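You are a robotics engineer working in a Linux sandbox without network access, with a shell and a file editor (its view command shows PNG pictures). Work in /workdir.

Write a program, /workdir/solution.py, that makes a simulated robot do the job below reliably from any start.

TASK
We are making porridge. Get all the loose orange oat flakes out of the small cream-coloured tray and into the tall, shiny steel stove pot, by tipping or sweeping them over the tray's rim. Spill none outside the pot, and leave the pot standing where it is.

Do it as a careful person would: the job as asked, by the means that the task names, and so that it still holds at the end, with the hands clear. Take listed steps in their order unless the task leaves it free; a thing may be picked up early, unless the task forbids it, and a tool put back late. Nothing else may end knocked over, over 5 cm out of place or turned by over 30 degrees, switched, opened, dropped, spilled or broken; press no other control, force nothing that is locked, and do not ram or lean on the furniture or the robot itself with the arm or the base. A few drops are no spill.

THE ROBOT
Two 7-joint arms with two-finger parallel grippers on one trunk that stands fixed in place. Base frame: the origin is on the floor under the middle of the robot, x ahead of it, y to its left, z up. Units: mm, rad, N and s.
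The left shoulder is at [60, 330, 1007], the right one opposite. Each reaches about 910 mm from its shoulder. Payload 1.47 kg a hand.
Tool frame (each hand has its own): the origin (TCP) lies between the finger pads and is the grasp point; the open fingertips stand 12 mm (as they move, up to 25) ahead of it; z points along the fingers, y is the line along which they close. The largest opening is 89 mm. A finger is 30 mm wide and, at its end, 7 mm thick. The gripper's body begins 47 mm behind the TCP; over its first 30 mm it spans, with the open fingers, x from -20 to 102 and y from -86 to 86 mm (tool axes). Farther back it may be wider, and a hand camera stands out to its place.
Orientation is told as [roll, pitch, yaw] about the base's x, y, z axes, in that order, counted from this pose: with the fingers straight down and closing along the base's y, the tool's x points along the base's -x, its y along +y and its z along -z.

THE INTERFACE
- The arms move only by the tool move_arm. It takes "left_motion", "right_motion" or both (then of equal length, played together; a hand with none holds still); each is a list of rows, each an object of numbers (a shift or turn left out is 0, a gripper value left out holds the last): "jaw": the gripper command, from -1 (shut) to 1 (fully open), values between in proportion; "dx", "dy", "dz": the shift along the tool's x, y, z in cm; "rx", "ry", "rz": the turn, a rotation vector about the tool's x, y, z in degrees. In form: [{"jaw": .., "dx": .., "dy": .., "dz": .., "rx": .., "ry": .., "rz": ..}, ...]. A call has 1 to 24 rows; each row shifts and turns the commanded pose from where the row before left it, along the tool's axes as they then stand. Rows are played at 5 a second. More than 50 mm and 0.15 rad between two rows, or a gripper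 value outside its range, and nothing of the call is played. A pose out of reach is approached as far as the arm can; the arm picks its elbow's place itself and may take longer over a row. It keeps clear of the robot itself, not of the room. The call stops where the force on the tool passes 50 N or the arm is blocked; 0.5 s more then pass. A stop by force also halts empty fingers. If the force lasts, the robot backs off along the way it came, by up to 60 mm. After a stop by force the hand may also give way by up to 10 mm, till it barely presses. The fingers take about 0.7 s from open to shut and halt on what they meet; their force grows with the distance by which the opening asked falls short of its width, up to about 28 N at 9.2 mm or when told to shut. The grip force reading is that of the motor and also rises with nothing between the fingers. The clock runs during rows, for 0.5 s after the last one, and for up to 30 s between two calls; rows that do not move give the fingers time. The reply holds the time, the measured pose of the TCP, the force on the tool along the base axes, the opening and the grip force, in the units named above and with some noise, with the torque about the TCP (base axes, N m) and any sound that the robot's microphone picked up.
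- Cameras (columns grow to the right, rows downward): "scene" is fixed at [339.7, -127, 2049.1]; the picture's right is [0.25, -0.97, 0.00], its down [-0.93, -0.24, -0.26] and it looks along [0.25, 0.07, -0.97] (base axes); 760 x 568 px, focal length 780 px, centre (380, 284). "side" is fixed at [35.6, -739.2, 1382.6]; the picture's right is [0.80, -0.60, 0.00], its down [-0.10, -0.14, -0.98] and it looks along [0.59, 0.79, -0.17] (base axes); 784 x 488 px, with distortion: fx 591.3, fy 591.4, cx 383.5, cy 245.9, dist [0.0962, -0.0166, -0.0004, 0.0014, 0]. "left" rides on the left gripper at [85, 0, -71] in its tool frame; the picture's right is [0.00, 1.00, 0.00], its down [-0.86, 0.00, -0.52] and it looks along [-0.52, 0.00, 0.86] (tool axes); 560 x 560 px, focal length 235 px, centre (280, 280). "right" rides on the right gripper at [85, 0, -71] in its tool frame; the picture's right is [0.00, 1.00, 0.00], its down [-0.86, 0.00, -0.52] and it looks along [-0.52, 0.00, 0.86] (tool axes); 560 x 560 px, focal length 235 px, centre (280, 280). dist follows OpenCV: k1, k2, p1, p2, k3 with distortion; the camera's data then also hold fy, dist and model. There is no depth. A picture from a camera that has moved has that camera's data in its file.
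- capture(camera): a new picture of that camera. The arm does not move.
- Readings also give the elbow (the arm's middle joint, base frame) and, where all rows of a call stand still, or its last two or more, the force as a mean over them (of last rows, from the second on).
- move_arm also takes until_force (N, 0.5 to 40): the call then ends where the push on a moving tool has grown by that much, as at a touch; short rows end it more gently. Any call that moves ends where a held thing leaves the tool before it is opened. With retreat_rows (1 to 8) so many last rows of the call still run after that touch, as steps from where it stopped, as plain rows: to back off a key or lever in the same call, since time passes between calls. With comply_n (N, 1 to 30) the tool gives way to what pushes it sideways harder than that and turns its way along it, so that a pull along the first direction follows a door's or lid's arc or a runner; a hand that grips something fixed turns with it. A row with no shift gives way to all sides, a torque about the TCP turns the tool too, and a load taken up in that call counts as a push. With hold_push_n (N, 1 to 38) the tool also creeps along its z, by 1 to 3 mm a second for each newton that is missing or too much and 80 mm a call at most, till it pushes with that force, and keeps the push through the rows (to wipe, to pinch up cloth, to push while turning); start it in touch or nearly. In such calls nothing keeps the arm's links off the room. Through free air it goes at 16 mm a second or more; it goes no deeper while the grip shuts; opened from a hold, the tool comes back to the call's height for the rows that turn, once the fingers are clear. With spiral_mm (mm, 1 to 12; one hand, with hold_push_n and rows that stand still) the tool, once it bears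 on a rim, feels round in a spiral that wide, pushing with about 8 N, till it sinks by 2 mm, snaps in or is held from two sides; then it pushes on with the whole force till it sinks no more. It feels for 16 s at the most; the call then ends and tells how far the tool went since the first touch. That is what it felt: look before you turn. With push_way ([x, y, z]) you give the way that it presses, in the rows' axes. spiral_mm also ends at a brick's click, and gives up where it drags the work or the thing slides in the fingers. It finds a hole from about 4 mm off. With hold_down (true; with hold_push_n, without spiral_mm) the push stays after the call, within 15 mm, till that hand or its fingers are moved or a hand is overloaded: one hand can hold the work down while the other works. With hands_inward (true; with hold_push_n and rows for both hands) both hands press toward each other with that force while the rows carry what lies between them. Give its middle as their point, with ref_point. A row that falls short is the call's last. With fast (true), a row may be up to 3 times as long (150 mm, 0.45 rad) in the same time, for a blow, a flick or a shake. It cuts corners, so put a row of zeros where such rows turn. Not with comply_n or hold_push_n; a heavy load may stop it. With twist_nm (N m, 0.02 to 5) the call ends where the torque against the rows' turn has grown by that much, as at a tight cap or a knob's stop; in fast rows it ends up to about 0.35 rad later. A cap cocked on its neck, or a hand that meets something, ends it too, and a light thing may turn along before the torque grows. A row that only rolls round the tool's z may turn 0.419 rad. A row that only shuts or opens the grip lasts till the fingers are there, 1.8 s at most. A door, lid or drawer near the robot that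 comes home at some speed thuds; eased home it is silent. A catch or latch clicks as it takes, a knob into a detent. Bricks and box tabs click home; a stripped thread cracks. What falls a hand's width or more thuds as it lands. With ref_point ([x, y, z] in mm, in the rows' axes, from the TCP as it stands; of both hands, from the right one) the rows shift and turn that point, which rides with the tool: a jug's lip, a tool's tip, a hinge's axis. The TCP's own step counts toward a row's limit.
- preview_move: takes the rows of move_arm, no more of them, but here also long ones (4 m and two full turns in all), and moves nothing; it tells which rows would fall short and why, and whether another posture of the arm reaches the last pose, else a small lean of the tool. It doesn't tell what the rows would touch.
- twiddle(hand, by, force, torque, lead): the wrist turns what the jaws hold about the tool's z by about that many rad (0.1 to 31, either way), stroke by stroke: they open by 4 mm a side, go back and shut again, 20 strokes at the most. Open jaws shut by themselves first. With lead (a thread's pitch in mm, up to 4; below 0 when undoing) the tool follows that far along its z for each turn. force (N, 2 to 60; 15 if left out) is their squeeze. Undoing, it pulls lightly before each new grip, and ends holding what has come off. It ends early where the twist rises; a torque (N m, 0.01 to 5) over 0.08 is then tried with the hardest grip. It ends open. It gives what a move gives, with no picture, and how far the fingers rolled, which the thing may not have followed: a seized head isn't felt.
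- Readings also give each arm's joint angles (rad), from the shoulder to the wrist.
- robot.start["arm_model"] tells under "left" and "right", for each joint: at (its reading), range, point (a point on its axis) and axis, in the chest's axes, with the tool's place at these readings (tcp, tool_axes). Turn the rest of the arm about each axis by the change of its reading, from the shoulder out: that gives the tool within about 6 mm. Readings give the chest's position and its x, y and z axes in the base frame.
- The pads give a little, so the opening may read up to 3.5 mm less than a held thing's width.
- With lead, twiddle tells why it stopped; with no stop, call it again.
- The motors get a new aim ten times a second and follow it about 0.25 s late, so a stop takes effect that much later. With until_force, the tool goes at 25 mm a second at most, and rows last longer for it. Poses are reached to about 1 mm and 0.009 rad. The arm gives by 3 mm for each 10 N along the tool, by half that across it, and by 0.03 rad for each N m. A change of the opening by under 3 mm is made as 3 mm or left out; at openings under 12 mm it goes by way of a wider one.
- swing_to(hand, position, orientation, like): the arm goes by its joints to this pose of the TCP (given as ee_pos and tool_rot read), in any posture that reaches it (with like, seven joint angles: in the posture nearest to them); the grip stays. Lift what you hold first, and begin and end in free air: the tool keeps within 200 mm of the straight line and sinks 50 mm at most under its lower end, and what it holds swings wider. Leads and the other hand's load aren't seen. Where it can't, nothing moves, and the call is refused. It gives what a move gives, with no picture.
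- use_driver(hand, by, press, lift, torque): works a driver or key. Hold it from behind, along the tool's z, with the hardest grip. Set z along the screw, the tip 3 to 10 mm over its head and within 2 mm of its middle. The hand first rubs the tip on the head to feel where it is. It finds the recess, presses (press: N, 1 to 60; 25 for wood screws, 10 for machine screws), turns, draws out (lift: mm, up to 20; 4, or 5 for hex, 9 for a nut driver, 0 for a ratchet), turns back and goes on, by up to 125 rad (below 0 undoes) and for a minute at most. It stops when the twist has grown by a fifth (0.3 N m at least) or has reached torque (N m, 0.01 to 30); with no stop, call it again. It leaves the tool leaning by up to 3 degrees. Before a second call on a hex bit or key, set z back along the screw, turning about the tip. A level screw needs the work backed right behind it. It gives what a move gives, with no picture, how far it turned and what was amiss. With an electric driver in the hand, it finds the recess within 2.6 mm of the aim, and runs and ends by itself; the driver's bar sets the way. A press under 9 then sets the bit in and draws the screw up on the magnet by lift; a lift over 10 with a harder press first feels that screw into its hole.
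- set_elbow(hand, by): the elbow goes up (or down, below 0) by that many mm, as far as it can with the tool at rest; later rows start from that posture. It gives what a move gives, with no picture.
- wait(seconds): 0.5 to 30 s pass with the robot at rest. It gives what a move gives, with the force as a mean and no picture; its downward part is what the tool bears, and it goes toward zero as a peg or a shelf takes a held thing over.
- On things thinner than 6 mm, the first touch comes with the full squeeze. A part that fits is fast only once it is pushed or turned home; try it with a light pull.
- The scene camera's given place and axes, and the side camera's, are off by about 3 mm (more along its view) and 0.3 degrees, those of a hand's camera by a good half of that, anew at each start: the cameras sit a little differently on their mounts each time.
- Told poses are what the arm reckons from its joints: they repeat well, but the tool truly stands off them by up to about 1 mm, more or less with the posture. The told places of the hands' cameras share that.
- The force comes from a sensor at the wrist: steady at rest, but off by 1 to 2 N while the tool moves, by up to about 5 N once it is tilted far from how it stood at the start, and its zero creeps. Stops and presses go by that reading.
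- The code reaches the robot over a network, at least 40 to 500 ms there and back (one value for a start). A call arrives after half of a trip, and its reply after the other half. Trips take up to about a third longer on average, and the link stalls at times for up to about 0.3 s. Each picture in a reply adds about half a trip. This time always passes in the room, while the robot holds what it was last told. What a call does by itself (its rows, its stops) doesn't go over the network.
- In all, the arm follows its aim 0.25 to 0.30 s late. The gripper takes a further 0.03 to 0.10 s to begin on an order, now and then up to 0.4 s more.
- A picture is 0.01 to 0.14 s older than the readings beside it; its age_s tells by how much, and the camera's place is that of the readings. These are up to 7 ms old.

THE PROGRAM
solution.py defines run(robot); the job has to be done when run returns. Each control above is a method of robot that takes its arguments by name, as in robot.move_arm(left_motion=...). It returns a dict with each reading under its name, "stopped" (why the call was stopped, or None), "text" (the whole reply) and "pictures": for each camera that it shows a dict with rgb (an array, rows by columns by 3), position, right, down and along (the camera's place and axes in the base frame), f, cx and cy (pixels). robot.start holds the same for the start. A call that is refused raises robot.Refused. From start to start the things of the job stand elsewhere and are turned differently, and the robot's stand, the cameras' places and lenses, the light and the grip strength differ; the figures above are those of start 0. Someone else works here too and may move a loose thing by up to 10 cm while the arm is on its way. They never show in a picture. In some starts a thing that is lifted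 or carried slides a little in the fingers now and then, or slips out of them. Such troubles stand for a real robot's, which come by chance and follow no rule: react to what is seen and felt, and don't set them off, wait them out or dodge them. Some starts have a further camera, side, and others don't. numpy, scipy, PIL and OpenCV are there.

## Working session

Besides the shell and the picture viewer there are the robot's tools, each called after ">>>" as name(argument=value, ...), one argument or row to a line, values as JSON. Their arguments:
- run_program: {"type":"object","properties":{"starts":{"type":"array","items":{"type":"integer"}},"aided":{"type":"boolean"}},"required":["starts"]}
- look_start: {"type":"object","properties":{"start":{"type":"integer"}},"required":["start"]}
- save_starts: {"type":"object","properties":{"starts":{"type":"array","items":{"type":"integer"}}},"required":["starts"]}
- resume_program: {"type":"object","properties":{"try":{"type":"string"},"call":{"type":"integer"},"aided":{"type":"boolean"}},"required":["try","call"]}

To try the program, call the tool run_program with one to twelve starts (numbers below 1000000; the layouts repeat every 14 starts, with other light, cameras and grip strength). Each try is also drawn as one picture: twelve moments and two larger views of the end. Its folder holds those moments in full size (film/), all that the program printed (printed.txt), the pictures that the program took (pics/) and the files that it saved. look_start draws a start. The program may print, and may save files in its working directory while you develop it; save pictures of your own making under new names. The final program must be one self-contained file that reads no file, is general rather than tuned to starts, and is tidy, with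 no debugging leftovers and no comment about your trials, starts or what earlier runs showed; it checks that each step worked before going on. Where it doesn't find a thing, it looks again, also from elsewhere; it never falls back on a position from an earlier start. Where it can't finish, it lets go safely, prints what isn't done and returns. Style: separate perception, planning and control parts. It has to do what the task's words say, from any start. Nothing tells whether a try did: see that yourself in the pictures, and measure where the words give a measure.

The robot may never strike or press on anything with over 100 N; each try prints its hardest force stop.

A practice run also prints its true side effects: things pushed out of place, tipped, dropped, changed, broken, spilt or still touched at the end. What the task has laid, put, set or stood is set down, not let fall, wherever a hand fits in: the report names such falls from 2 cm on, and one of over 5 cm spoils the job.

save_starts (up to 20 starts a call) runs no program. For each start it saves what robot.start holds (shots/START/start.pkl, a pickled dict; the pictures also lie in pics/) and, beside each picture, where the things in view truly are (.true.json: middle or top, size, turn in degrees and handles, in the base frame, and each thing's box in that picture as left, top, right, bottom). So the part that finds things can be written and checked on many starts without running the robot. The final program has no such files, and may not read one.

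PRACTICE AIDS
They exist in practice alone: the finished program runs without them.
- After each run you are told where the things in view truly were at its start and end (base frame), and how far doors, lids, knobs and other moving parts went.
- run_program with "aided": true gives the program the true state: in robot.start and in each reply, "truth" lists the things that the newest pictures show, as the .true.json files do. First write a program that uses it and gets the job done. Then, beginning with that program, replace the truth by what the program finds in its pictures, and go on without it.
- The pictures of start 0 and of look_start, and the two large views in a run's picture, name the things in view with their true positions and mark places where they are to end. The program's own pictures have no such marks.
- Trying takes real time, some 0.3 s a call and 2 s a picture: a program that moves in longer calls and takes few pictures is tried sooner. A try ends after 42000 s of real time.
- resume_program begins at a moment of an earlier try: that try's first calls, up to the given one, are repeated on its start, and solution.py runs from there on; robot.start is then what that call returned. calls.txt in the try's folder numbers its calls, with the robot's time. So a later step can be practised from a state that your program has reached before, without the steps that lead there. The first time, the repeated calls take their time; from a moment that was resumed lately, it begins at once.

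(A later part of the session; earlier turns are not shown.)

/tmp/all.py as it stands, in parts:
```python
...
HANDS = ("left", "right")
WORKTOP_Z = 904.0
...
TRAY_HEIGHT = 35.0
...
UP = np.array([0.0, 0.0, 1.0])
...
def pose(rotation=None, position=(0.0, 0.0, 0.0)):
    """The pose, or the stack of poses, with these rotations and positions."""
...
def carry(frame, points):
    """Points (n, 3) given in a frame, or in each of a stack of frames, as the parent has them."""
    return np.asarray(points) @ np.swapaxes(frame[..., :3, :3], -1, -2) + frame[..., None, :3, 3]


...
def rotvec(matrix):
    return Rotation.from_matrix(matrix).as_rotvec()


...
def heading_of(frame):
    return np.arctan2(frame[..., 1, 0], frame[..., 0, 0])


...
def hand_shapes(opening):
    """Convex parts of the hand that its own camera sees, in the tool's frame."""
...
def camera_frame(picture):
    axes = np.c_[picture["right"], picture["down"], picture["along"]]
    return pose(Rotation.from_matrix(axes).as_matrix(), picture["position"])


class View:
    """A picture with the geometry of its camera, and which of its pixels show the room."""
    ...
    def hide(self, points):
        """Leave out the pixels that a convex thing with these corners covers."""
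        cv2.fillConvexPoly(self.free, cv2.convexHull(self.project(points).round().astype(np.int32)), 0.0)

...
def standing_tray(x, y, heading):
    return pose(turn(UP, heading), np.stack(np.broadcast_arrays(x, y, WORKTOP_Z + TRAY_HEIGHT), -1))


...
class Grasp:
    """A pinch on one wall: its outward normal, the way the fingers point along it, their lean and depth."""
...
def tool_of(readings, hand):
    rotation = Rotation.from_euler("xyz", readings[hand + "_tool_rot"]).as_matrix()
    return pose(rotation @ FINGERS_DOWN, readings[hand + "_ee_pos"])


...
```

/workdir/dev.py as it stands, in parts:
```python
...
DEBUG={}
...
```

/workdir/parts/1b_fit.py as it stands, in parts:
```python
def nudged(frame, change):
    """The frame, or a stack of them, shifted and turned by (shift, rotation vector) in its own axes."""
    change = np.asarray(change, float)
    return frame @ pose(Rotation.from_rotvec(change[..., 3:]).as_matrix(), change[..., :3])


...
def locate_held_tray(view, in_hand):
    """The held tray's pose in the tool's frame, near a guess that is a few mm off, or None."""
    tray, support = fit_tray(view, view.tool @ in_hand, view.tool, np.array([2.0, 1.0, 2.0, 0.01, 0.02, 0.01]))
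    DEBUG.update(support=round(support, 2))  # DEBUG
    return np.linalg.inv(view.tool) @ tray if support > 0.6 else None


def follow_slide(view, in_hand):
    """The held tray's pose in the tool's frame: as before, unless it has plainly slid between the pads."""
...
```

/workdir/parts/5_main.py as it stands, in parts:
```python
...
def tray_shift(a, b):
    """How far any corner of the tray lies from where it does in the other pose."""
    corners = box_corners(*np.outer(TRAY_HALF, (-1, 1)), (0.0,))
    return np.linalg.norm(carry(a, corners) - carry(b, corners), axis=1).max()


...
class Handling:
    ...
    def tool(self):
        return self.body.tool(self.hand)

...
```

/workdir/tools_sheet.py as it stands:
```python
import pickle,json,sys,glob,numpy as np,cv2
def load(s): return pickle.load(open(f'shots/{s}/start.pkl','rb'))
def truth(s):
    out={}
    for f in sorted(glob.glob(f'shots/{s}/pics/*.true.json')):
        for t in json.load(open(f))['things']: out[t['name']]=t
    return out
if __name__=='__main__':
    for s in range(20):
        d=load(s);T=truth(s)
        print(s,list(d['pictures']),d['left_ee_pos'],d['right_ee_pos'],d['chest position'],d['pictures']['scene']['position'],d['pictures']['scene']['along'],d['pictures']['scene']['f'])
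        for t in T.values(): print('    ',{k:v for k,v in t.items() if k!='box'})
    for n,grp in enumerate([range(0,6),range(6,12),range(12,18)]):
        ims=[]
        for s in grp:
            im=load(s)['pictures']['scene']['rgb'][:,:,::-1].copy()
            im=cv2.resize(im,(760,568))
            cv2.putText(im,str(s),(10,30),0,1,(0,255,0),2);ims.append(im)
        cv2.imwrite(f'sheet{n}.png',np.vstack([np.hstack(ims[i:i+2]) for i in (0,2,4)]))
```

```bash
cd /workdir && cat dev.py mont.py && ls runs | tail -30 && cat runs/007_start23/debug.txt | cut -c1-220 && ls runs/007_start23/pics | head -80
```

```text
import time,pickle,json,glob,sys
DEBUG={}
for f in ['0_head','1_perc','1b_fit','2_kin','3_plan','4_ctl','5_main']: exec(compile(open(f'/workdir/parts/{f}.py').read(),f,'exec'))
from tools_sheet import load,truth
OFF={0:(530,-39),1:(530,-39),2:(625,-85),3:(530,-90),4:(578,10),5:(630,-90),6:(533,-77),7:(580,-32),8:(530,17),9:(537,-92),10:(578,-78),11:(578,-34),12:(535,-87),13:(578,5)}
def true_things(s):
    T=truth(s);t=T['steel stove pot'];a=np.radians(t['yaw'])
    pot=np.r_[np.array(t['centre'][:2])-25.5*np.array([np.cos(a),np.sin(a)]),1094]
    t=T['nut tray'];return pose(turn(UP,np.radians(t['yaw'])),t['centre'][:2]+[939]),pot
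def start_views(d):
    V={}
    for c in ('scene','left','right'):
        v=View(d['pictures'][c])
        if c!='scene':
            v.tool=tool_of(d,c)
            for sh in hand_shapes(d[c+'_gripper_width']): v.hide(carry(v.tool,sh))
        V[c]=v
    return V
import sys,glob,cv2,numpy as np,os
# mont.py run first last [size] : montage of the hand pictures
run=sys.argv[1];a,b=int(sys.argv[2]),int(sys.argv[3]);crop=len(sys.argv)>4
fs=[f for f in sorted(glob.glob(f'runs/{run}/pics/*.png')) if ('left' in f or 'right' in f) and a<=int(os.path.basename(f)[:3])<=b]
ims=[]
for f in fs:
    im=cv2.imread(f)
    im=cv2.resize(im[60:490,65:495] if crop else im,(430,430),interpolation=cv2.INTER_AREA)
    cv2.putText(im,os.path.basename(f)[:-4],(5,20),0,.6,(0,255,0),2);ims.append(im)
while len(ims)%4: ims.append(0*ims[0])
cv2.imwrite('v.png',np.vstack([np.hstack(ims[i:i+4]) for i in range(0,len(ims),4)]));print(len(fs))
002_start1
003_start1
004_start1
006_start0
006_start11
006_start6
007_start15
007_start16
007_start17
007_start18
007_start19
007_start21
007_start22
007_start23
007_start24
007_start26
007_start27
007_start28
survey [524. -78. 904.] [ 635.5 -258.1 1094. ] [630.8 105.2] 113.5 6592 1.0 0.86
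plan right [-1.  0.  0.] [ 0. -1.  0.] [  40. -156.] 1.88 Pour(corner=array([ 1., -1.]), heading=np.float64(1.4660765716752369), swing=np.float64(0.0))
    6.1 l 8 [340.0, 460.1, 1307.1] [-0.853, -0.239, 0.29, 1.227, 0.087, 2.143, 1.922] [-0.5, 0.2, 0.2] 88.9 0.1 
    7.7 r 3 [266.6, -177.8, 1344.8] [0.867, -0.251, -0.145, 1.08, -0.049, 2.311, -2.447] [0.0, -0.1, 0.2] 27.6 0.0 
    11.1 r 14 [457.8, -69.5, 1256.5] [0.667, -0.148, -0.042, 1.471, -0.082, 1.482, -1.161] [0.3, 0.0, 0.7] 27.6 0.1 
    14.5 r 14 [648.7, 39.1, 1171.1] [0.642, 0.274, -0.066, 1.415, -0.136, 0.764, 0.239] [1.1, 0.2, 1.4] 27.6 0.1 
tray (array([636.2,  99.3]), np.float64(113.6)) 0.91 1.6
confirm pot None []
confirm pot [ 635.4 -258.1 1094. ] [(102, 120, 49.2, [635.4, -258.1]), (25, 120, 50.5, [658.8, -162.9]), (25, 120, 52.1, [629.8, -157.4])]
    18.2 r 12 [655.0, 32.9, 989.2] [0.642, 0.372, -0.103, 1.801, -0.216, 0.279, 0.335] [1.3, 0.3, 1.5] 27.6 0.0 
tray (array([636.5,  99.9]), np.float64(113.5)) 0.94 0.5
    21.2 r 11 [653.6, 33.2, 944.0] [0.665, 0.436, -0.133, 1.841, -0.243, 0.183, 0.384] [1.1, 0.5, 1.4] 27.6 0.0 
    22.8 r 3 [653.9, 33.0, 945.2] [0.663, 0.435, -0.133, 1.841, -0.241, 0.185, 0.384] [0.7, -0.2, 1.5] 2.9 19.3 
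calibrate [ 0.  -0.  -0.2] 0.93 [-1.1 -0.   0.8] [-0.2 -1.  -0.1]
    24.6 r 5 [655.1, 33.4, 956.5] [0.66, 0.421, -0.126, 1.826, -0.237, 0.215, 0.374] [0.9, 0.3, 0.0] 3.1 19.2 
grip 0.91 0.0 [-0. -0.  0.] [-0. -0. -0.]
    27.9 r 13 [654.6, 32.9, 1169.9] [0.609, 0.284, -0.044, 1.398, -0.136, 0.775, 0.232] [1.0, 0.2, 0.0] 3.1 19.7 
grip 0.67 0.87 0.84 1.5 [-0.6  0.   1.2] [-0.   0.3  0. ]
pour 1.61 Pour(corner=array([ 1., -1.]), heading=np.float64(1.4660765716752369), swing=np.float64(0.0))
    33.5 r 23 [668.2, -363.4, 1232.8] [0.164, 0.194, -0.216, 1.21, -0.061, 1.281, -0.862] [0.3, 1.1, -0.5] 3.1 19.4 
grip 0.79 0.78 0.73 0.0 [ 0.  0. -0.] [-0. -0.  0.]
pot [ 641.5 -263.4 1094. ] [(48, 52, 48.8, [641.5, -263.4])]
    35.3 r 3 [666.8, -367.7, 1233.0] [0.159, 0.188, -0.22, 1.216, -0.058, 1.279, -0.871] [0.4, 1.0, 0.0] 3.1 19.1 
    39.9 r 20 [656.6, -339.0, 1246.9] [0.33, 0.208, -0.194, 1.182, -0.459, 1.382, -0.764] [-0.3, 2.0, 0.5] 2.9 19.8 
tilt 55.0
grip 0.85 0.0 [ 0.  0. -0.] [-0.  0. -0.]
pot [ 640.9 -262.9 1094. ] [(45, 47, 49.6, [640.9, -262.9])]
    44.0 r 16 [692.7, -302.5, 1231.2] [0.501, 0.429, -0.3, 0.997, -0.646, 1.463, -0.75] [-0.2, 2.5, 0.7] 2.9 19.1 
tilt 70.0
grip 0.66 0.8 0.84 2.7 [-1.4 -0.   0.4] [-0.   2.1  0. ]
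pot None []
    48.9 r 19 [695.6, -277.0, 1216.0] [0.6, 0.52, -0.333, 0.976, -0.799, 1.529, -0.714] [-0.3, 2.9, 1.3] 2.9 19.3 
tilt 80.0
grip 0.77 0.82 0.76 0.0 [-0. -0.  0.] [-0.  0. -0.]
pot None []
    54.0 r 20 [698.7, -251.2, 1205.2] [0.684, 0.62, -0.372, 0.949, -0.939, 1.587, -0.716] [-0.1, 3.3, 1.5] 2.9 19.9 
tilt 92.0
grip 0.62 0.74 0.73 0.0 [-0. -0.  0.] [-0.  0. -0.]
    58.9 r 20 [700.3, -227.2, 1190.6] [0.759, 0.709, -0.414, 0.969, -1.073, 1.627, -0.717] [0.2, 3.5, 2.9] 3.1 19.2 
tilt 104.0
grip 0.39 0.66 0.69 23.7 [ -1.5  -0.  -10.2] [ 0.  14.9 -0. ]
    64.5 r 23 [702.8, -232.8, 1187.8] [0.712, 0.984, -0.494, 0.66, -1.126, 1.798, -0.799] [0.7, 6.0, 3.0] 3.1 19.3 
    69.7 r 23 [706.6, -212.4, 1181.2] [0.719, 1.15, -0.579, 0.553, -1.227, 1.84, -0.869] [1.8, 6.3, 2.4] 3.1 19.4 
tilt 118.0
grip 0.46 0.74 0.8 14.4 [ 0.3 -0.   3.5] [  0.  -12.1  -0. ]
    74.6 r 20 [708.7, -182.8, 1183.2] [0.885, 0.956, -0.599, 0.981, -1.363, 1.689, -0.81] [1.7, 3.9, 3.1] 3.1 19.3 
    79.2 r 20 [710.6, -158.9, 1162.8] [0.953, 1.049, -0.689, 1.117, -1.543, 1.7, -0.801] [2.4, 4.3, 3.5] 3.1 19.4 
tilt 155.0
grip 0.71 0.82 0.94 8.0 [ 0.4 -0.   3.7] [ 0.  -5.1 -0. ]
    84.2 r 20 [700.0, -228.9, 1206.1] [0.763, 0.719, -0.435, 0.929, -1.073, 1.634, -0.754] [2.3, 5.4, 12.8] 6.8 22.3 
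    88.8 r 20 [667.6, -368.1, 1230.5] [0.209, 0.188, -0.291, 1.23, -0.016, 1.265, -0.88] [0.1, 0.9, 0.3] 2.9 19.1 
grip 0.21 0.75 0.79 5.2 [-0.6  0.   2.4] [-0.  -2.8  0. ]
flakes left 0 0.07
    94.5 r 23 [654.8, 33.6, 1172.4] [0.604, 0.26, -0.037, 1.456, -0.148, 0.698, 0.243] [1.5, -0.1, 0.1] 3.1 19.2 
    97.5 r 12 [654.6, 32.3, 991.9] [0.627, 0.361, -0.093, 1.834, -0.269, 0.218, 0.377] [1.7, 0.7, 0.4] 3.1 19.2 
grip 0.74 0.97 0.98 1.9 [ 0.7  0.  -0.2] [-0.  -1.8  0. ]
    100.2 r 9 [654.1, 33.7, 958.2] [0.702, 0.414, -0.19, 1.885, -0.34, 0.084, 0.478] [1.6, 0.3, 0.7] 3.1 19.3 
    102.5 r 9 [654.7, 33.3, 945.4] [0.696, 0.436, -0.187, 1.885, -0.337, 0.068, 0.482] [1.7, 0.8, 2.5] 3.1 19.6 stopped in row 8 (right hand): the force on the tool changed by as much as was asked; the commanded pose now
    103.9 r 3 [654.6, 33.3, 945.4] [0.696, 0.436, -0.187, 1.887, -0.337, 0.066, 0.482] [1.3, 0.4, 2.1] 28.1 0.2 
    107.1 r 13 [653.0, 33.4, 1163.8] [0.6, 0.237, -0.033, 1.525, -0.175, 0.625, 0.267] [1.5, 0.2, 1.7] 28.1 0.1 
    111.0 r 15 [496.2, -213.1, 1235.2] [0.642, -0.337, -0.023, 1.861, -0.764, 1.368, 1.859] [0.3, 2.5, 2.1] 28.1 0.1 
    114.6 r 15 [340.8, -460.3, 1307.7] [0.293, -0.269, -0.494, 1.22, -0.152, 2.152, 2.169] [0.0, 0.6, 0.0] 28.1 0.1 
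survey [524. -78. 904.] [ 633.4 -260.6 1094. ] [632.5 106.3] 113.0 0 0.0 0.23
plan
000_left.json
000_left.png
000_right.json
000_right.png
000_scene.json
000_scene.png
000_side.json
000_side.png
001_scene.json
001_scene.png
008_right.json
008_right.png
009_scene.json
009_scene.png
011_right.json
011_right.png
015_right.json
015_right.png
017_right.json
017_right.png
020_right.json
020_right.png
023_right.json
023_right.png
027_right.json
027_right.png
029_right.json
029_right.png
032_right.json
032_right.png
035_right.json
035_right.png
037_right.json
037_right.png
043_right.json
043_right.png
047_right.json
047_right.png
051_right.json
051_right.png
055_right.json
055_right.png
065_scene.json
065_scene.png
```

```bash
cd /workdir && python3 mont.py 007_start23 15 60 c; cat runs/007_start23/pics/037_right.json
```

```text
13
{"position": [729.4, -129.4, 1148.1], "right": [0.7243, 0.0954, 0.6829], "down": [-0.689, 0.1388, 0.7114], "along": [-0.027, -0.9857, 0.1662], "f": 235.0, "cx": 280.0, "cy": 280.0, "age_s": 0.08}
```

View /workdir/v.png

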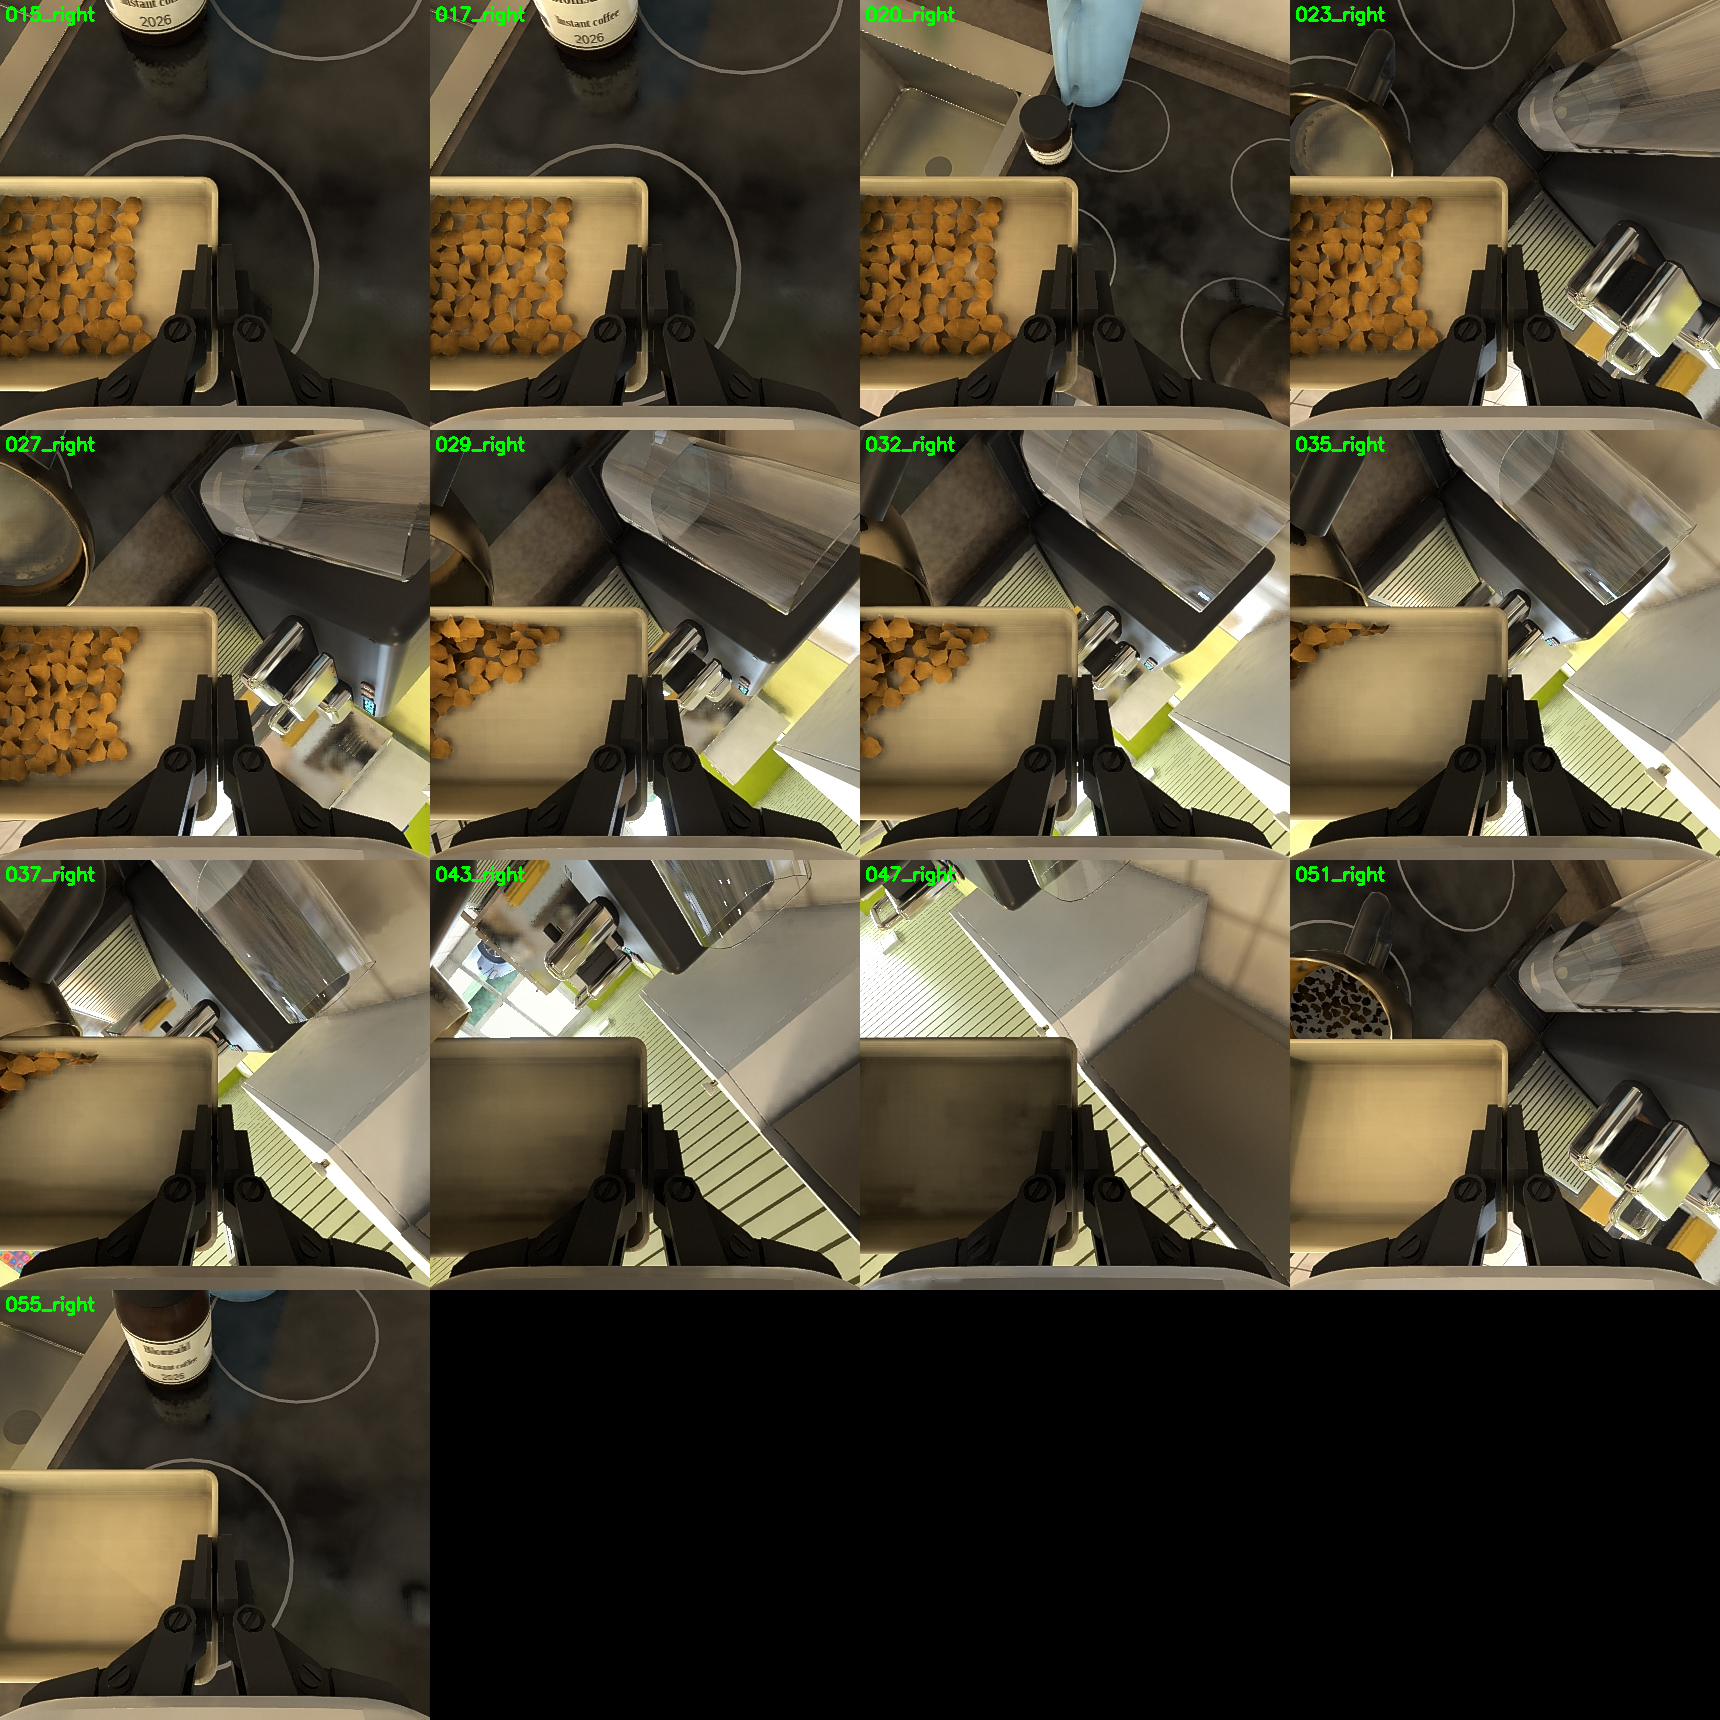

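```bash
cd /workdir && head -30 runs/007_start18/calls.txt | cut -c1-200; ls runs/007_start18; grep -v '^    ' runs/007_start18/debug.txt | cut -c1-200; cat shots/18/pics/*scene.true.json 2>/dev/null | head -c 2500 || ls shots/18
```

```text
1 0.1 s capture
2 15.5 s move_arm
3 17.1 s move_arm
4 21.5 s move_arm
5 25.9 s move_arm
6 25.9 s capture
7 26.2 s capture
8 29.5 s move_arm
9 29.6 s capture
10 32.5 s move_arm
11 34.1 s move_arm
12 34.2 s capture
13 35.8 s move_arm
14 35.9 s capture
15 40.0 s move_arm
16 43.6 s move_arm
17 43.7 s capture
18 45.1 s move_arm
19 47.5 s move_arm
20 48.9 s move_arm
21 52.1 s move_arm
22 55.9 s move_arm
23 59.7 s move_arm
24 59.8 s capture
25 64.3 s move_arm
26 69.1 s move_arm
27 69.2 s capture
28 69.5 s capture
29 72.7 s move_arm
30 72.7 s capture
calls.txt
debug.txt
film
film.png
pics
printed.txt
solution.py
survey [582.  16. 904.] [ 737.4 -102.3 1094. ] [642.4 225.7] 128.6 5868 1.0 0.9
plan left [1. 0. 0.] [-0. -1. -0.] [ 25. 219.] 3.95 [672. 196.]
tray (array([641.8, 227.6]), np.float64(128.7)) 0.96 2.4
confirm pot None []
confirm pot [ 737.4 -102.3 1094. ] [(91, 120, 48.7, [737.4, -102.3]), (27, 120, 48.8, [705.0, -177.7]), (21, 120, 48.4, [691.5, -173.9])]
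tray (array([642.3, 227.7]), np.float64(128.7)) 0.93 -0.7
calibrate [ 0.7 -0.8  0.3] 0.9 [-1.3 -1.1 -0.2] [0.3 0.5 0.1]
grip 0.6 0.8 0.82 3.4 [-0.3 -0.   2.3] [ 0.  -1.1 -0. ]
grip 0.57 0.8 0.84 4.7 [-1.9 -0.   4.2] [ 0.   0.2 -0. ]
survey [582.  16. 904.] [ 737.4 -102.3 1094. ] [672.  193.8] 40.9 5603 1.0 0.89
plan right [ 0. -1.  0.] [ 1.  0. -0.] [ 55. -89.] 0.36 Pour(corner=array([1., 1.]), heading=np.float64(2.0943951023931953), swing=np.float64(0.0))
tray (array([670., 197.]), np.float64(41.0)) 0.98 1.2
confirm pot None []
confirm pot [ 737.3 -102.4 1094. ] [(93, 120, 48.7, [737.3, -102.4]), (24, 120, 48.9, [704.8, -177.7]), (21, 120, 48.3, [691.1, -173.8])]
tray (array([670.5, 198.1]), np.float64(41.0)) 1.0 0.8
calibrate [ 1.2 -1.4 -0.4] 0.96 [ 0.2 -1.8  1.4] [ 0.1 -0.6  0.1]
grip 0.84 0.0 [-0. -0.  0.] [-0.  0. -0.]
grip 0.25 0.22 0.75 14.4 [-4.1  0.   4.9] [-0.  -4.7  0. ]
pour 0.16 Pour(corner=array([1., 1.]), heading=np.float64(1.8849555921538759), swing=np.float64(0.0))
grip 0.84 0.0 [-0.  0.  0.] [ 0.  0. -0.]
pot [ 737.  -100.9 1094. ] [(49, 49, 49.3, [737.0, -100.9])]
tilt 55.0
grip 0.51 0.74 0.84 6.8 [-0.9  0.   5.6] [-0.  -0.9  0. ]
pot [ 737.7 -100.6 1094. ] [(66, 70, 49.1, [737.7, -100.6])]
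tilt 70.0
grip 0.86 0.0 [-0.  0. -0.] [0. 0. 0.]
pot [ 737.2 -100.9 1094. ] [(67, 74, 49.5, [737.2, -100.9])]
tilt 80.0
grip 0.83 0.0 [0. 0. 0.] [0. 0. 0.]
pot [ 737.6 -101.3 1094. ] [(59, 70, 49.7, [737.6, -101.3]), (26, 89, 45.8, [808.5, -67.8])]
tilt 92.0
grip 0.8 0.84 0.74 0.0 [-0.  0.  0.] [0. 0. 0.]
tilt 104.0
grip 0.7 0.75 0.65 0.0 [-0.  0.  0.] [0. 0. 0.]
tilt 118.0
grip 0.49 0.47 0.5 0.0 [-0.  0.  0.] [0. 0. 0.]
tilt 155.0
grip 0.51 0.83 0.86 4.3 [ 1.2 -0.  -4. ] [0.  0.1 0. ]
grip 0.73 0.75 0.78 0.0 [0. 0. 0.] [-0.  0. -0.]
flakes left 0 0.15
grip 0.7 0.91 0.95 1.2 [-0.8 -0.   0.9] [0. 0. 0.]
survey [582.  16. 904.] [ 737.1 -102.8 1094. ] [670.5 195.1] 40.7 0 0.0 0.28
plan left [1. 0. 0.] [-0. -1. -0.] [  25. -189.] 0.79 [641.46811092 227.16773575]
tray (array([671.8, 196.4]), np.float64(40.7)) 0.98 2.6
confirm pot None []
confirm pot [ 737.1 -102.9 1094. ] [(97, 120, 48.8, [737.1, -102.9]), (30, 120, 49.0, [705.1, -177.5]), (30, 120, 47.8, [686.2, -141.1])]
tray None 0.1 -2.8
survey [582.  16. 904.] [ 737.  -102.6 1094. ] [667.7 105.1] 41.1 0 0.0 0.25
plan left [1. 0. 0.] [-0. -1. -0.] [  25. -189.] 0.79 [641.46811092 227.16773575]
tray (array([668.7, 106.2]), np.float64(41.3)) 0.98 2.6
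confirm pot None []
confirm pot [ 737.  -102.7 1094. ] [(85, 120, 48.9, [737.0, -102.7]), (31, 120, 48.8, [705.0, -177.7]), (22, 120, 48.0, [686.0, -141.1])]
tray (array([669. , 105.8]), np.float64(41.1)) 0.96 -0.4
calibrate [0.2 0.2 0.4] 0.91 [-0.4  0.3  0. ] [ 0.3  0.2 -0. ]
grip 0.79 0.83 0.9 0.0 [0. 0. 0.] [ 0. -0.  0.]
grip 0.26 0.47 0.7 10.0 [-3.4 -0.   8.6] [ 0.  -0.7 -0. ]
survey [582.  16. 904.] [ 737.1 -102.8 1094. ] [641.5 226.6] 128.9 0 0.0 0.24
plan
{"time_s": 0.0, "things": [{"name": "nut tray", "centre": [643.0, 226.0, 921.0], "size": [140.0, 100.0, 35.0], "yaw": -51.0, "tilt": 0, "foot_top_z": [904.0, 939.0], "box": [469, 239, 542, 323]}, {"name": "steel stove pot", "centre": [740.0, -125.0, 999.0], "size": [197.0, 146.0, 190.0], "yaw": -83.0, "tilt": 0, "foot_top_z": [904.0, 1094.0], "box": [420, 415, 523, 545]}]}
```

```bash
cd /workdir && cat > held.py <<'EOF'
# offline sequences of held-tray views from earlier runs
from dev import *
import re,os
from PIL import Image
MOUNT=None
def pic(f):
    d=json.load(open(f[:-4]+'.json'));d['rgb']=np.array(Image.open(f).convert('RGB'));return d
def sequences(run):
    s=int(run.split('start')[1])
    st=load(s%14)
    mounts={h:np.linalg.inv(tool_of(st,h))@camera_frame(st['pictures'][h]) for h in HANDS}
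    fs=[f for f in sorted(glob.glob(f'runs/{run}/pics/*.png')) if ('left' in f or 'right' in f) and not os.path.basename(f).startswith('000')]
    out=[];k=0;tilt=0;fe=0
    for l in open(f'runs/{run}/debug.txt'):
        w=l.split()
        if not w or l[0]==' ': continue
        if w[0]=='survey': fe=float(w[-2])
        if w[0]=='plan' and len(w)>1:
            a=[np.array(x.split(),float) for x in re.findall(r'\[([^\]]*)\]',l)[:3]]
            g=Grasp(a[0],a[1],np.radians(a[2][0]),24.)
            if g.tool[0,3]*fe>0: g=replace(g,depth=21.)
            hand=w[1];tilt=0
        if w[0]=='tilt': tilt=float(w[1])
        if w[0]=='tray': k+=1
        if w[0]=='calibrate': out.append(dict(grasp=g,hand=hand,mount=mounts[hand],files=[(fs[k],0)]));k+=1
        if w[0]=='grip': out[-1]['files'].append((fs[k],tilt));k+=1
    assert k==len(fs),(run,k,len(fs))
    return out
def hand_view(f,mount,err):
    v=View(pic(f));v.tool=v.frame@np.linalg.inv(mount);v.frame=v.frame@pose(None,err)
    for sh in hand_shapes(3.0): v.hide(carry(v.tool,sh))
    return v
def calibrated(seq):
    grip=seq['grasp'].tool
    view=hand_view(seq['files'][0][0],seq['mount'],np.zeros(3))
    in_hand=locate_held_tray(view,np.linalg.inv(grip))
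    tray,closing=view.tool@in_hand,view.tool[:3,1]
    error=UP*(WORKTOP_Z+TRAY_HEIGHT-tray[2,3])-closing*(in_hand@grip)[1,3]
    err=view.frame[:3,:3].T@error
    standing=standing_tray(*(tray[:3,3]+error)[:2],heading_of(view.tool@np.linalg.inv(grip)))
    return np.linalg.inv(view.tool)@standing,err
RUNS=sorted(os.path.basename(os.path.dirname(f)) for f in glob.glob('runs/00[6-9]*/debug.txt')+glob.glob('runs/01*/debug.txt'))
EOF
cat > t16.py <<'EOF'
from held import *
for run in (sys.argv[1:] or RUNS):
    try: S=sequences(run)
    except Exception as e: print(run,'skip',repr(e));continue
    for seq in S:
        ih,err=calibrated(seq);ih0=ih
        g=seq['grasp'];print(run,'short' if abs(g.normal[0])>.5 else 'long',round(np.degrees(g.lean)))
        for f,t in seq['files'][1:]:
            v=hand_view(f,seq['mount'],err);new=follow_slide(v,ih)
            d=new@np.linalg.inv(ih0)
            print('  ',os.path.basename(f)[:3],t,DEBUG['support'],*((d[[0,2],3].round(1),np.degrees(rotvec(d[:3,:3])[1]).round(1),'<<<') if tray_shift(new,ih)>0.01 else ()));ih=new
EOF
time python3 t16.py > /tmp/old.txt; grep -c . /tmp/old.txt; grep -v '^  ' /tmp/old.txt; grep -c '<<<' /tmp/old.txt
```

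```text
168
007_start15 long 48
007_start16 long 40
007_start17 long 55
007_start18 short 25
007_start18 long 55
007_start18 short 25
007_start19 long 48
007_start21 long 40
007_start22 short 25
007_start22 long 55
007_start22 short 25
007_start23 short 40
007_start24 long 55
007_start26 long 48
007_start27 long 48
007_start28 long 40
37
real	0m21.353s
user	0m21.500s
sys	0m0.919s
```

```bash
cd /workdir && cp -r parts parts_v2 && cat > t17.py <<'EOF'
# synthetic slides: wrong belief, true picture
from held import *
rng=np.random.default_rng(int(sys.argv[1]) if len(sys.argv)>1 else 0)
R=[]
for run in RUNS:
    if 'start18' in run: continue
    try: S=sequences(run)
    except Exception as e: continue
    for seq in S:
        ih,err=calibrated(seq);g=seq['grasp'];kind='short' if abs(g.normal[0])>.5 else 'long'
        for f,t in seq['files'][1:]:
            v=hand_view(f,seq['mount'],err)
            e0=tray_shift(follow_slide(v,ih),ih)
            down=v.tool[2,:3]*-1;down[1]=0;down/=np.linalg.norm(down)
            sl=np.r_[down*rng.uniform(4,12)+rng.normal(0,1.5,3)*(1,0,1),0,np.radians(rng.normal(0,3.5)),0]
            bel=np.linalg.inv(nudged(np.eye(4),sl))@ih
            R.append((run,os.path.basename(f)[:3],kind,t,e0,tray_shift(bel,ih),tray_shift(follow_slide(v,bel),ih)))
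for kind in ('long','short'):
  for lo,hi in ((0,60),(60,110),(110,200)):
    a=np.array([r[4:] for r in R if r[2]==kind and lo<=r[3]<hi])
    print(kind,lo,hi,len(a),'still: false>2',(a[:,0]>2).sum(),'max',a[:,0].max().round(1),'| slid before',np.median(a[:,1]).round(1),'after med/90/max',np.percentile(a[:,2],[50,90,100]).round(1))
for r in R:
    if r[4]>4 or r[6]>7: print(r[:4],np.round(r[4:],1))
EOF
time python3 t17.py
```

```text
long 0 60 40 still: false>2 10 max 20.5 | slid before 10.5 after med/90/max [ 1.2  6.3 20.3]
long 60 110 40 still: false>2 11 max 17.4 | slid before 9.2 after med/90/max [ 2.1 13.5 17.4]
long 110 200 40 still: false>2 11 max 21.8 | slid before 12.1 after med/90/max [ 2.8 12.1 21.7]
short 0 60 8 still: false>2 3 max 14.0 | slid before 11.5 after med/90/max [ 6.1 17.5 21.5]
short 60 110 4 still: false>2 3 max 5.0 | slid before 7.4 after med/90/max [ 4.7 15.3 19.4]
short 110 200 4 still: false>2 3 max 6.8 | slid before 11.5 after med/90/max [ 8.3 11.6 12.4]
('007_start15', '041', 'long', 118.0) [ 1.7 12.1 12.1]
('007_start16', '040', 'long', 104.0) [ 1.6 13.  13. ]
('007_start16', '043', 'long', 118.0) [ 0.  16.3 16.3]
('007_start16', '047', 'long', 155.0) [ 0.  15.1 10.2]
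('007_start19', '019', 'long', 0) [ 6.1 12.3  6. ]
('007_start19', '023', 'long', 0) [5.4 7.4 5.2]
('007_start19', '028', 'long', 55.0) [ 4.7 12.8  4.4]
('007_start19', '031', 'long', 70.0) [4.5 8.2 4.4]
('007_start19', '034', 'long', 80.0) [ 4.4 12.1  4.3]
('007_start19', '037', 'long', 92.0) [ 5.1 14.3  5. ]
('007_start19', '040', 'long', 104.0) [ 5.2 11.3  5.2]
('007_start19', '043', 'long', 118.0) [ 0.  10.6 10.6]
('007_start19', '047', 'long', 155.0) [4.  8.5 3.9]
('007_start19', '057', 'long', 155.0) [ 8.9 13.8  8.8]
('007_start21', '018', 'long', 0) [ 9.5 13.3  9.8]
('007_start21', '022', 'long', 0) [20.5 13.5 20.3]
('007_start21', '026', 'long', 55.0) [20.4  9.   9. ]
('007_start21', '030', 'long', 70.0) [ 0.   9.6 17.3]
('007_start21', '033', 'long', 80.0) [17.4  6.8 17.3]
('007_start21', '036', 'long', 92.0) [17.2 12.  17.3]
('007_start21', '039', 'long', 104.0) [17.3 10.8 17.4]
('007_start21', '042', 'long', 118.0) [ 0.  10.1 10.1]
('007_start21', '046', 'long', 155.0) [12.   8.6 12. ]
('007_start21', '050', 'long', 155.0) [13.3  6.6 13.5]
('007_start21', '056', 'long', 155.0) [21.8 11.  21.7]
('007_start22', '017', 'short', 0) [14.  11.5 15.7]
('007_start22', '021', 'short', 0) [ 0.  13.6  8.7]
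('007_start22', '048', 'long', 0) [4.9 5.8 4.9]
('007_start22', '068', 'long', 118.0) [ 0.  12.1 12.1]
('007_start22', '076', 'long', 155.0) [ 4.4 13.4  3.1]
('007_start22', '105', 'short', 0) [0.  7.7 7.8]
('007_start23', '017', 'short', 0) [ 0.  15.5 21.5]
('007_start23', '032', 'short', 80.0) [5.  7.1 3.4]
('007_start23', '035', 'short', 92.0) [ 0.  13.5 19.4]
('007_start23', '043', 'short', 118.0) [ 6.8 12.7  9.5]
('007_start23', '051', 'short', 155.0) [ 4.6 12.4 12.4]
('007_start23', '055', 'short', 155.0) [ 5.1 10.5  7.1]
('007_start26', '023', 'long', 0) [5.7 9.7 8.8]
('007_start26', '027', 'long', 55.0) [9.2 8.5 4.6]
('007_start26', '029', 'long', 70.0) [ 8.5 19.3  5.1]
('007_start26', '032', 'long', 80.0) [8.2 5.6 5.1]
('007_start26', '036', 'long', 92.0) [5.9 5.5 5.4]
('007_start26', '039', 'long', 104.0) [ 5.1 17.2  5.1]
('007_start26', '042', 'long', 118.0) [4.9 9.8 4.8]
('007_start26', '046', 'long', 155.0) [6.1 6.5 6. ]
('007_start26', '051', 'long', 155.0) [ 8.  12.6  9.7]
('007_start26', '055', 'long', 155.0) [5.2 5.9 5.1]
('007_start27', '042', 'long', 118.0) [ 0.  10.4 10.4]
('007_start28', '041', 'long', 118.0) [ 0.  12.   7.3]
real	0m39.883s
user	0m40.482s
sys	0m1.680s
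```

```bash
cd /workdir && awk '/start19|start21|start22|start26/{p=1} /start15|start16|start17|start18|start23|start24|start27|start28/{p=0} p' /tmp/old.txt; python3 mont.py 007_start21 12 60 c
```

```text
007_start19 long 48
   016 0 [np.float64(0.93)]
   019 0 [np.float64(0.2), np.float64(0.94), np.float64(0.86)] [-1.3  2.5] -2.0 <<<
   023 0 [np.float64(0.82)]
   028 55.0 [np.float64(0.65), np.float64(0.71), np.float64(0.77)]
   031 70.0 [np.float64(0.7), np.float64(0.68), np.float64(0.66)]
   034 80.0 [np.float64(0.6), np.float64(0.63), np.float64(0.61)]
   037 92.0 [np.float64(0.69), np.float64(0.73), np.float64(0.74)]
   040 104.0 [np.float64(0.49), np.float64(0.65), np.float64(0.66)] [-1.7  0.4] -2.1 <<<
   043 118.0 [np.float64(0.41), np.float64(0.47), np.float64(0.59)]
   047 155.0 [np.float64(0.32), np.float64(0.51), np.float64(0.69)] [-0.3  0.7] 2.7 <<<
   052 155.0 [np.float64(0.73), np.float64(0.64), np.float64(0.67)]
   057 155.0 [np.float64(0.19), np.float64(0.63), np.float64(0.94)] [-1.9  5.2] -2.2 <<<
007_start21 long 40
   015 0 [np.float64(0.87)]
   018 0 [np.float64(0.25), np.float64(0.33), np.float64(0.9)] [-1.2  3.2] -3.6 <<<
   022 0 [np.float64(0.11), np.float64(0.63), np.float64(0.75)] [-0.8  6.6] -8.4 <<<
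   026 55.0 [np.float64(0.56), np.float64(0.77), np.float64(0.83)] [-2.   7.8] -7.5 <<<
   030 70.0 [np.float64(0.72), np.float64(0.6), np.float64(0.66)]
   033 80.0 [np.float64(0.68), np.float64(0.64), np.float64(0.81)]
   036 92.0 [np.float64(0.53), np.float64(0.8), np.float64(0.8)] [-2.3  4.8] -7.0 <<<
   039 104.0 [np.float64(0.76), np.float64(0.74), np.float64(0.74)]
   042 118.0 [np.float64(0.41), np.float64(0.53), np.float64(0.53)]
   046 155.0 [np.float64(0.31), np.float64(0.63), np.float64(0.66)] [-1.4  5.2] -4.1 <<<
   050 155.0 [np.float64(0.75), np.float64(0.77), np.float64(0.76)]
   056 155.0 [np.float64(0.21), np.float64(0.94), np.float64(0.95)] [-1.8  7.8] -8.5 <<<
007_start22 short 25
   017 0 [np.float64(0.64), np.float64(0.87), np.float64(0.92)] [-2.2 -4.4] 10.0 <<<
   021 0 [np.float64(0.81)]
007_start22 long 55
   045 0 [np.float64(0.79), np.float64(0.88), np.float64(0.81)]
   048 0 [np.float64(0.7), np.float64(0.83), np.float64(0.86)] [0.3 3.9] -1.0 <<<
   051 0 [np.float64(0.74), np.float64(0.77), np.float64(0.81)]
   055 55.0 [np.float64(0.74), np.float64(0.88), np.float64(0.88)]
   058 70.0 [np.float64(0.67), np.float64(0.88), np.float64(0.92)] [0.7 0.8] -0.7 <<<
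   060 80.0 [np.float64(0.8), np.float64(0.76), np.float64(0.79)]
   063 92.0 [np.float64(0.61), np.float64(0.62), np.float64(0.65)]
   065 104.0 [np.float64(0.51), np.float64(0.56), np.float64(0.58)]
   068 118.0 [np.float64(0.36), np.float64(0.43), np.float64(0.43)]
   072 155.0 [np.float64(0.62), np.float64(0.69), np.float64(0.69)]
   076 155.0 [np.float64(0.74), np.float64(0.79), np.float64(0.83)]
   080 155.0 [np.float64(0.77), np.float64(0.82), np.float64(0.82)]
007_start22 short 25
   102 0 [np.float64(0.86)]
   105 0 [np.float64(0.77), np.float64(0.9), np.float64(0.87)]
007_start26 long 48
   017 0 [np.float64(0.74), np.float64(0.81), np.float64(0.77)]
   020 0 [np.float64(0.77), np.float64(0.77), np.float64(0.71)]
   023 0 [np.float64(0.24), np.float64(0.87), np.float64(0.74)] [-2.5  3.6] -0.8 <<<
   027 55.0 [np.float64(0.83)]
   029 70.0 [np.float64(0.73), np.float64(0.77), np.float64(0.77)]
   032 80.0 [np.float64(0.67), np.float64(0.72), np.float64(0.78)]
   036 92.0 [np.float64(0.63), np.float64(0.73), np.float64(0.71)]
   039 104.0 [np.float64(0.54), np.float64(0.8), np.float64(0.81)] [-1.3  2.3] -1.6 <<<
   042 118.0 [np.float64(0.63), np.float64(0.68), np.float64(0.55)]
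   046 155.0 [np.float64(0.75), np.float64(0.79), np.float64(0.79)]
   051 155.0 [np.float64(0.24), np.float64(0.6), np.float64(0.88)] [1.7 4. ] 4.6 <<<
   055 155.0 [np.float64(0.33), np.float64(0.91), np.float64(0.89)] [0.7 4.3] 1.6 <<<
13
```

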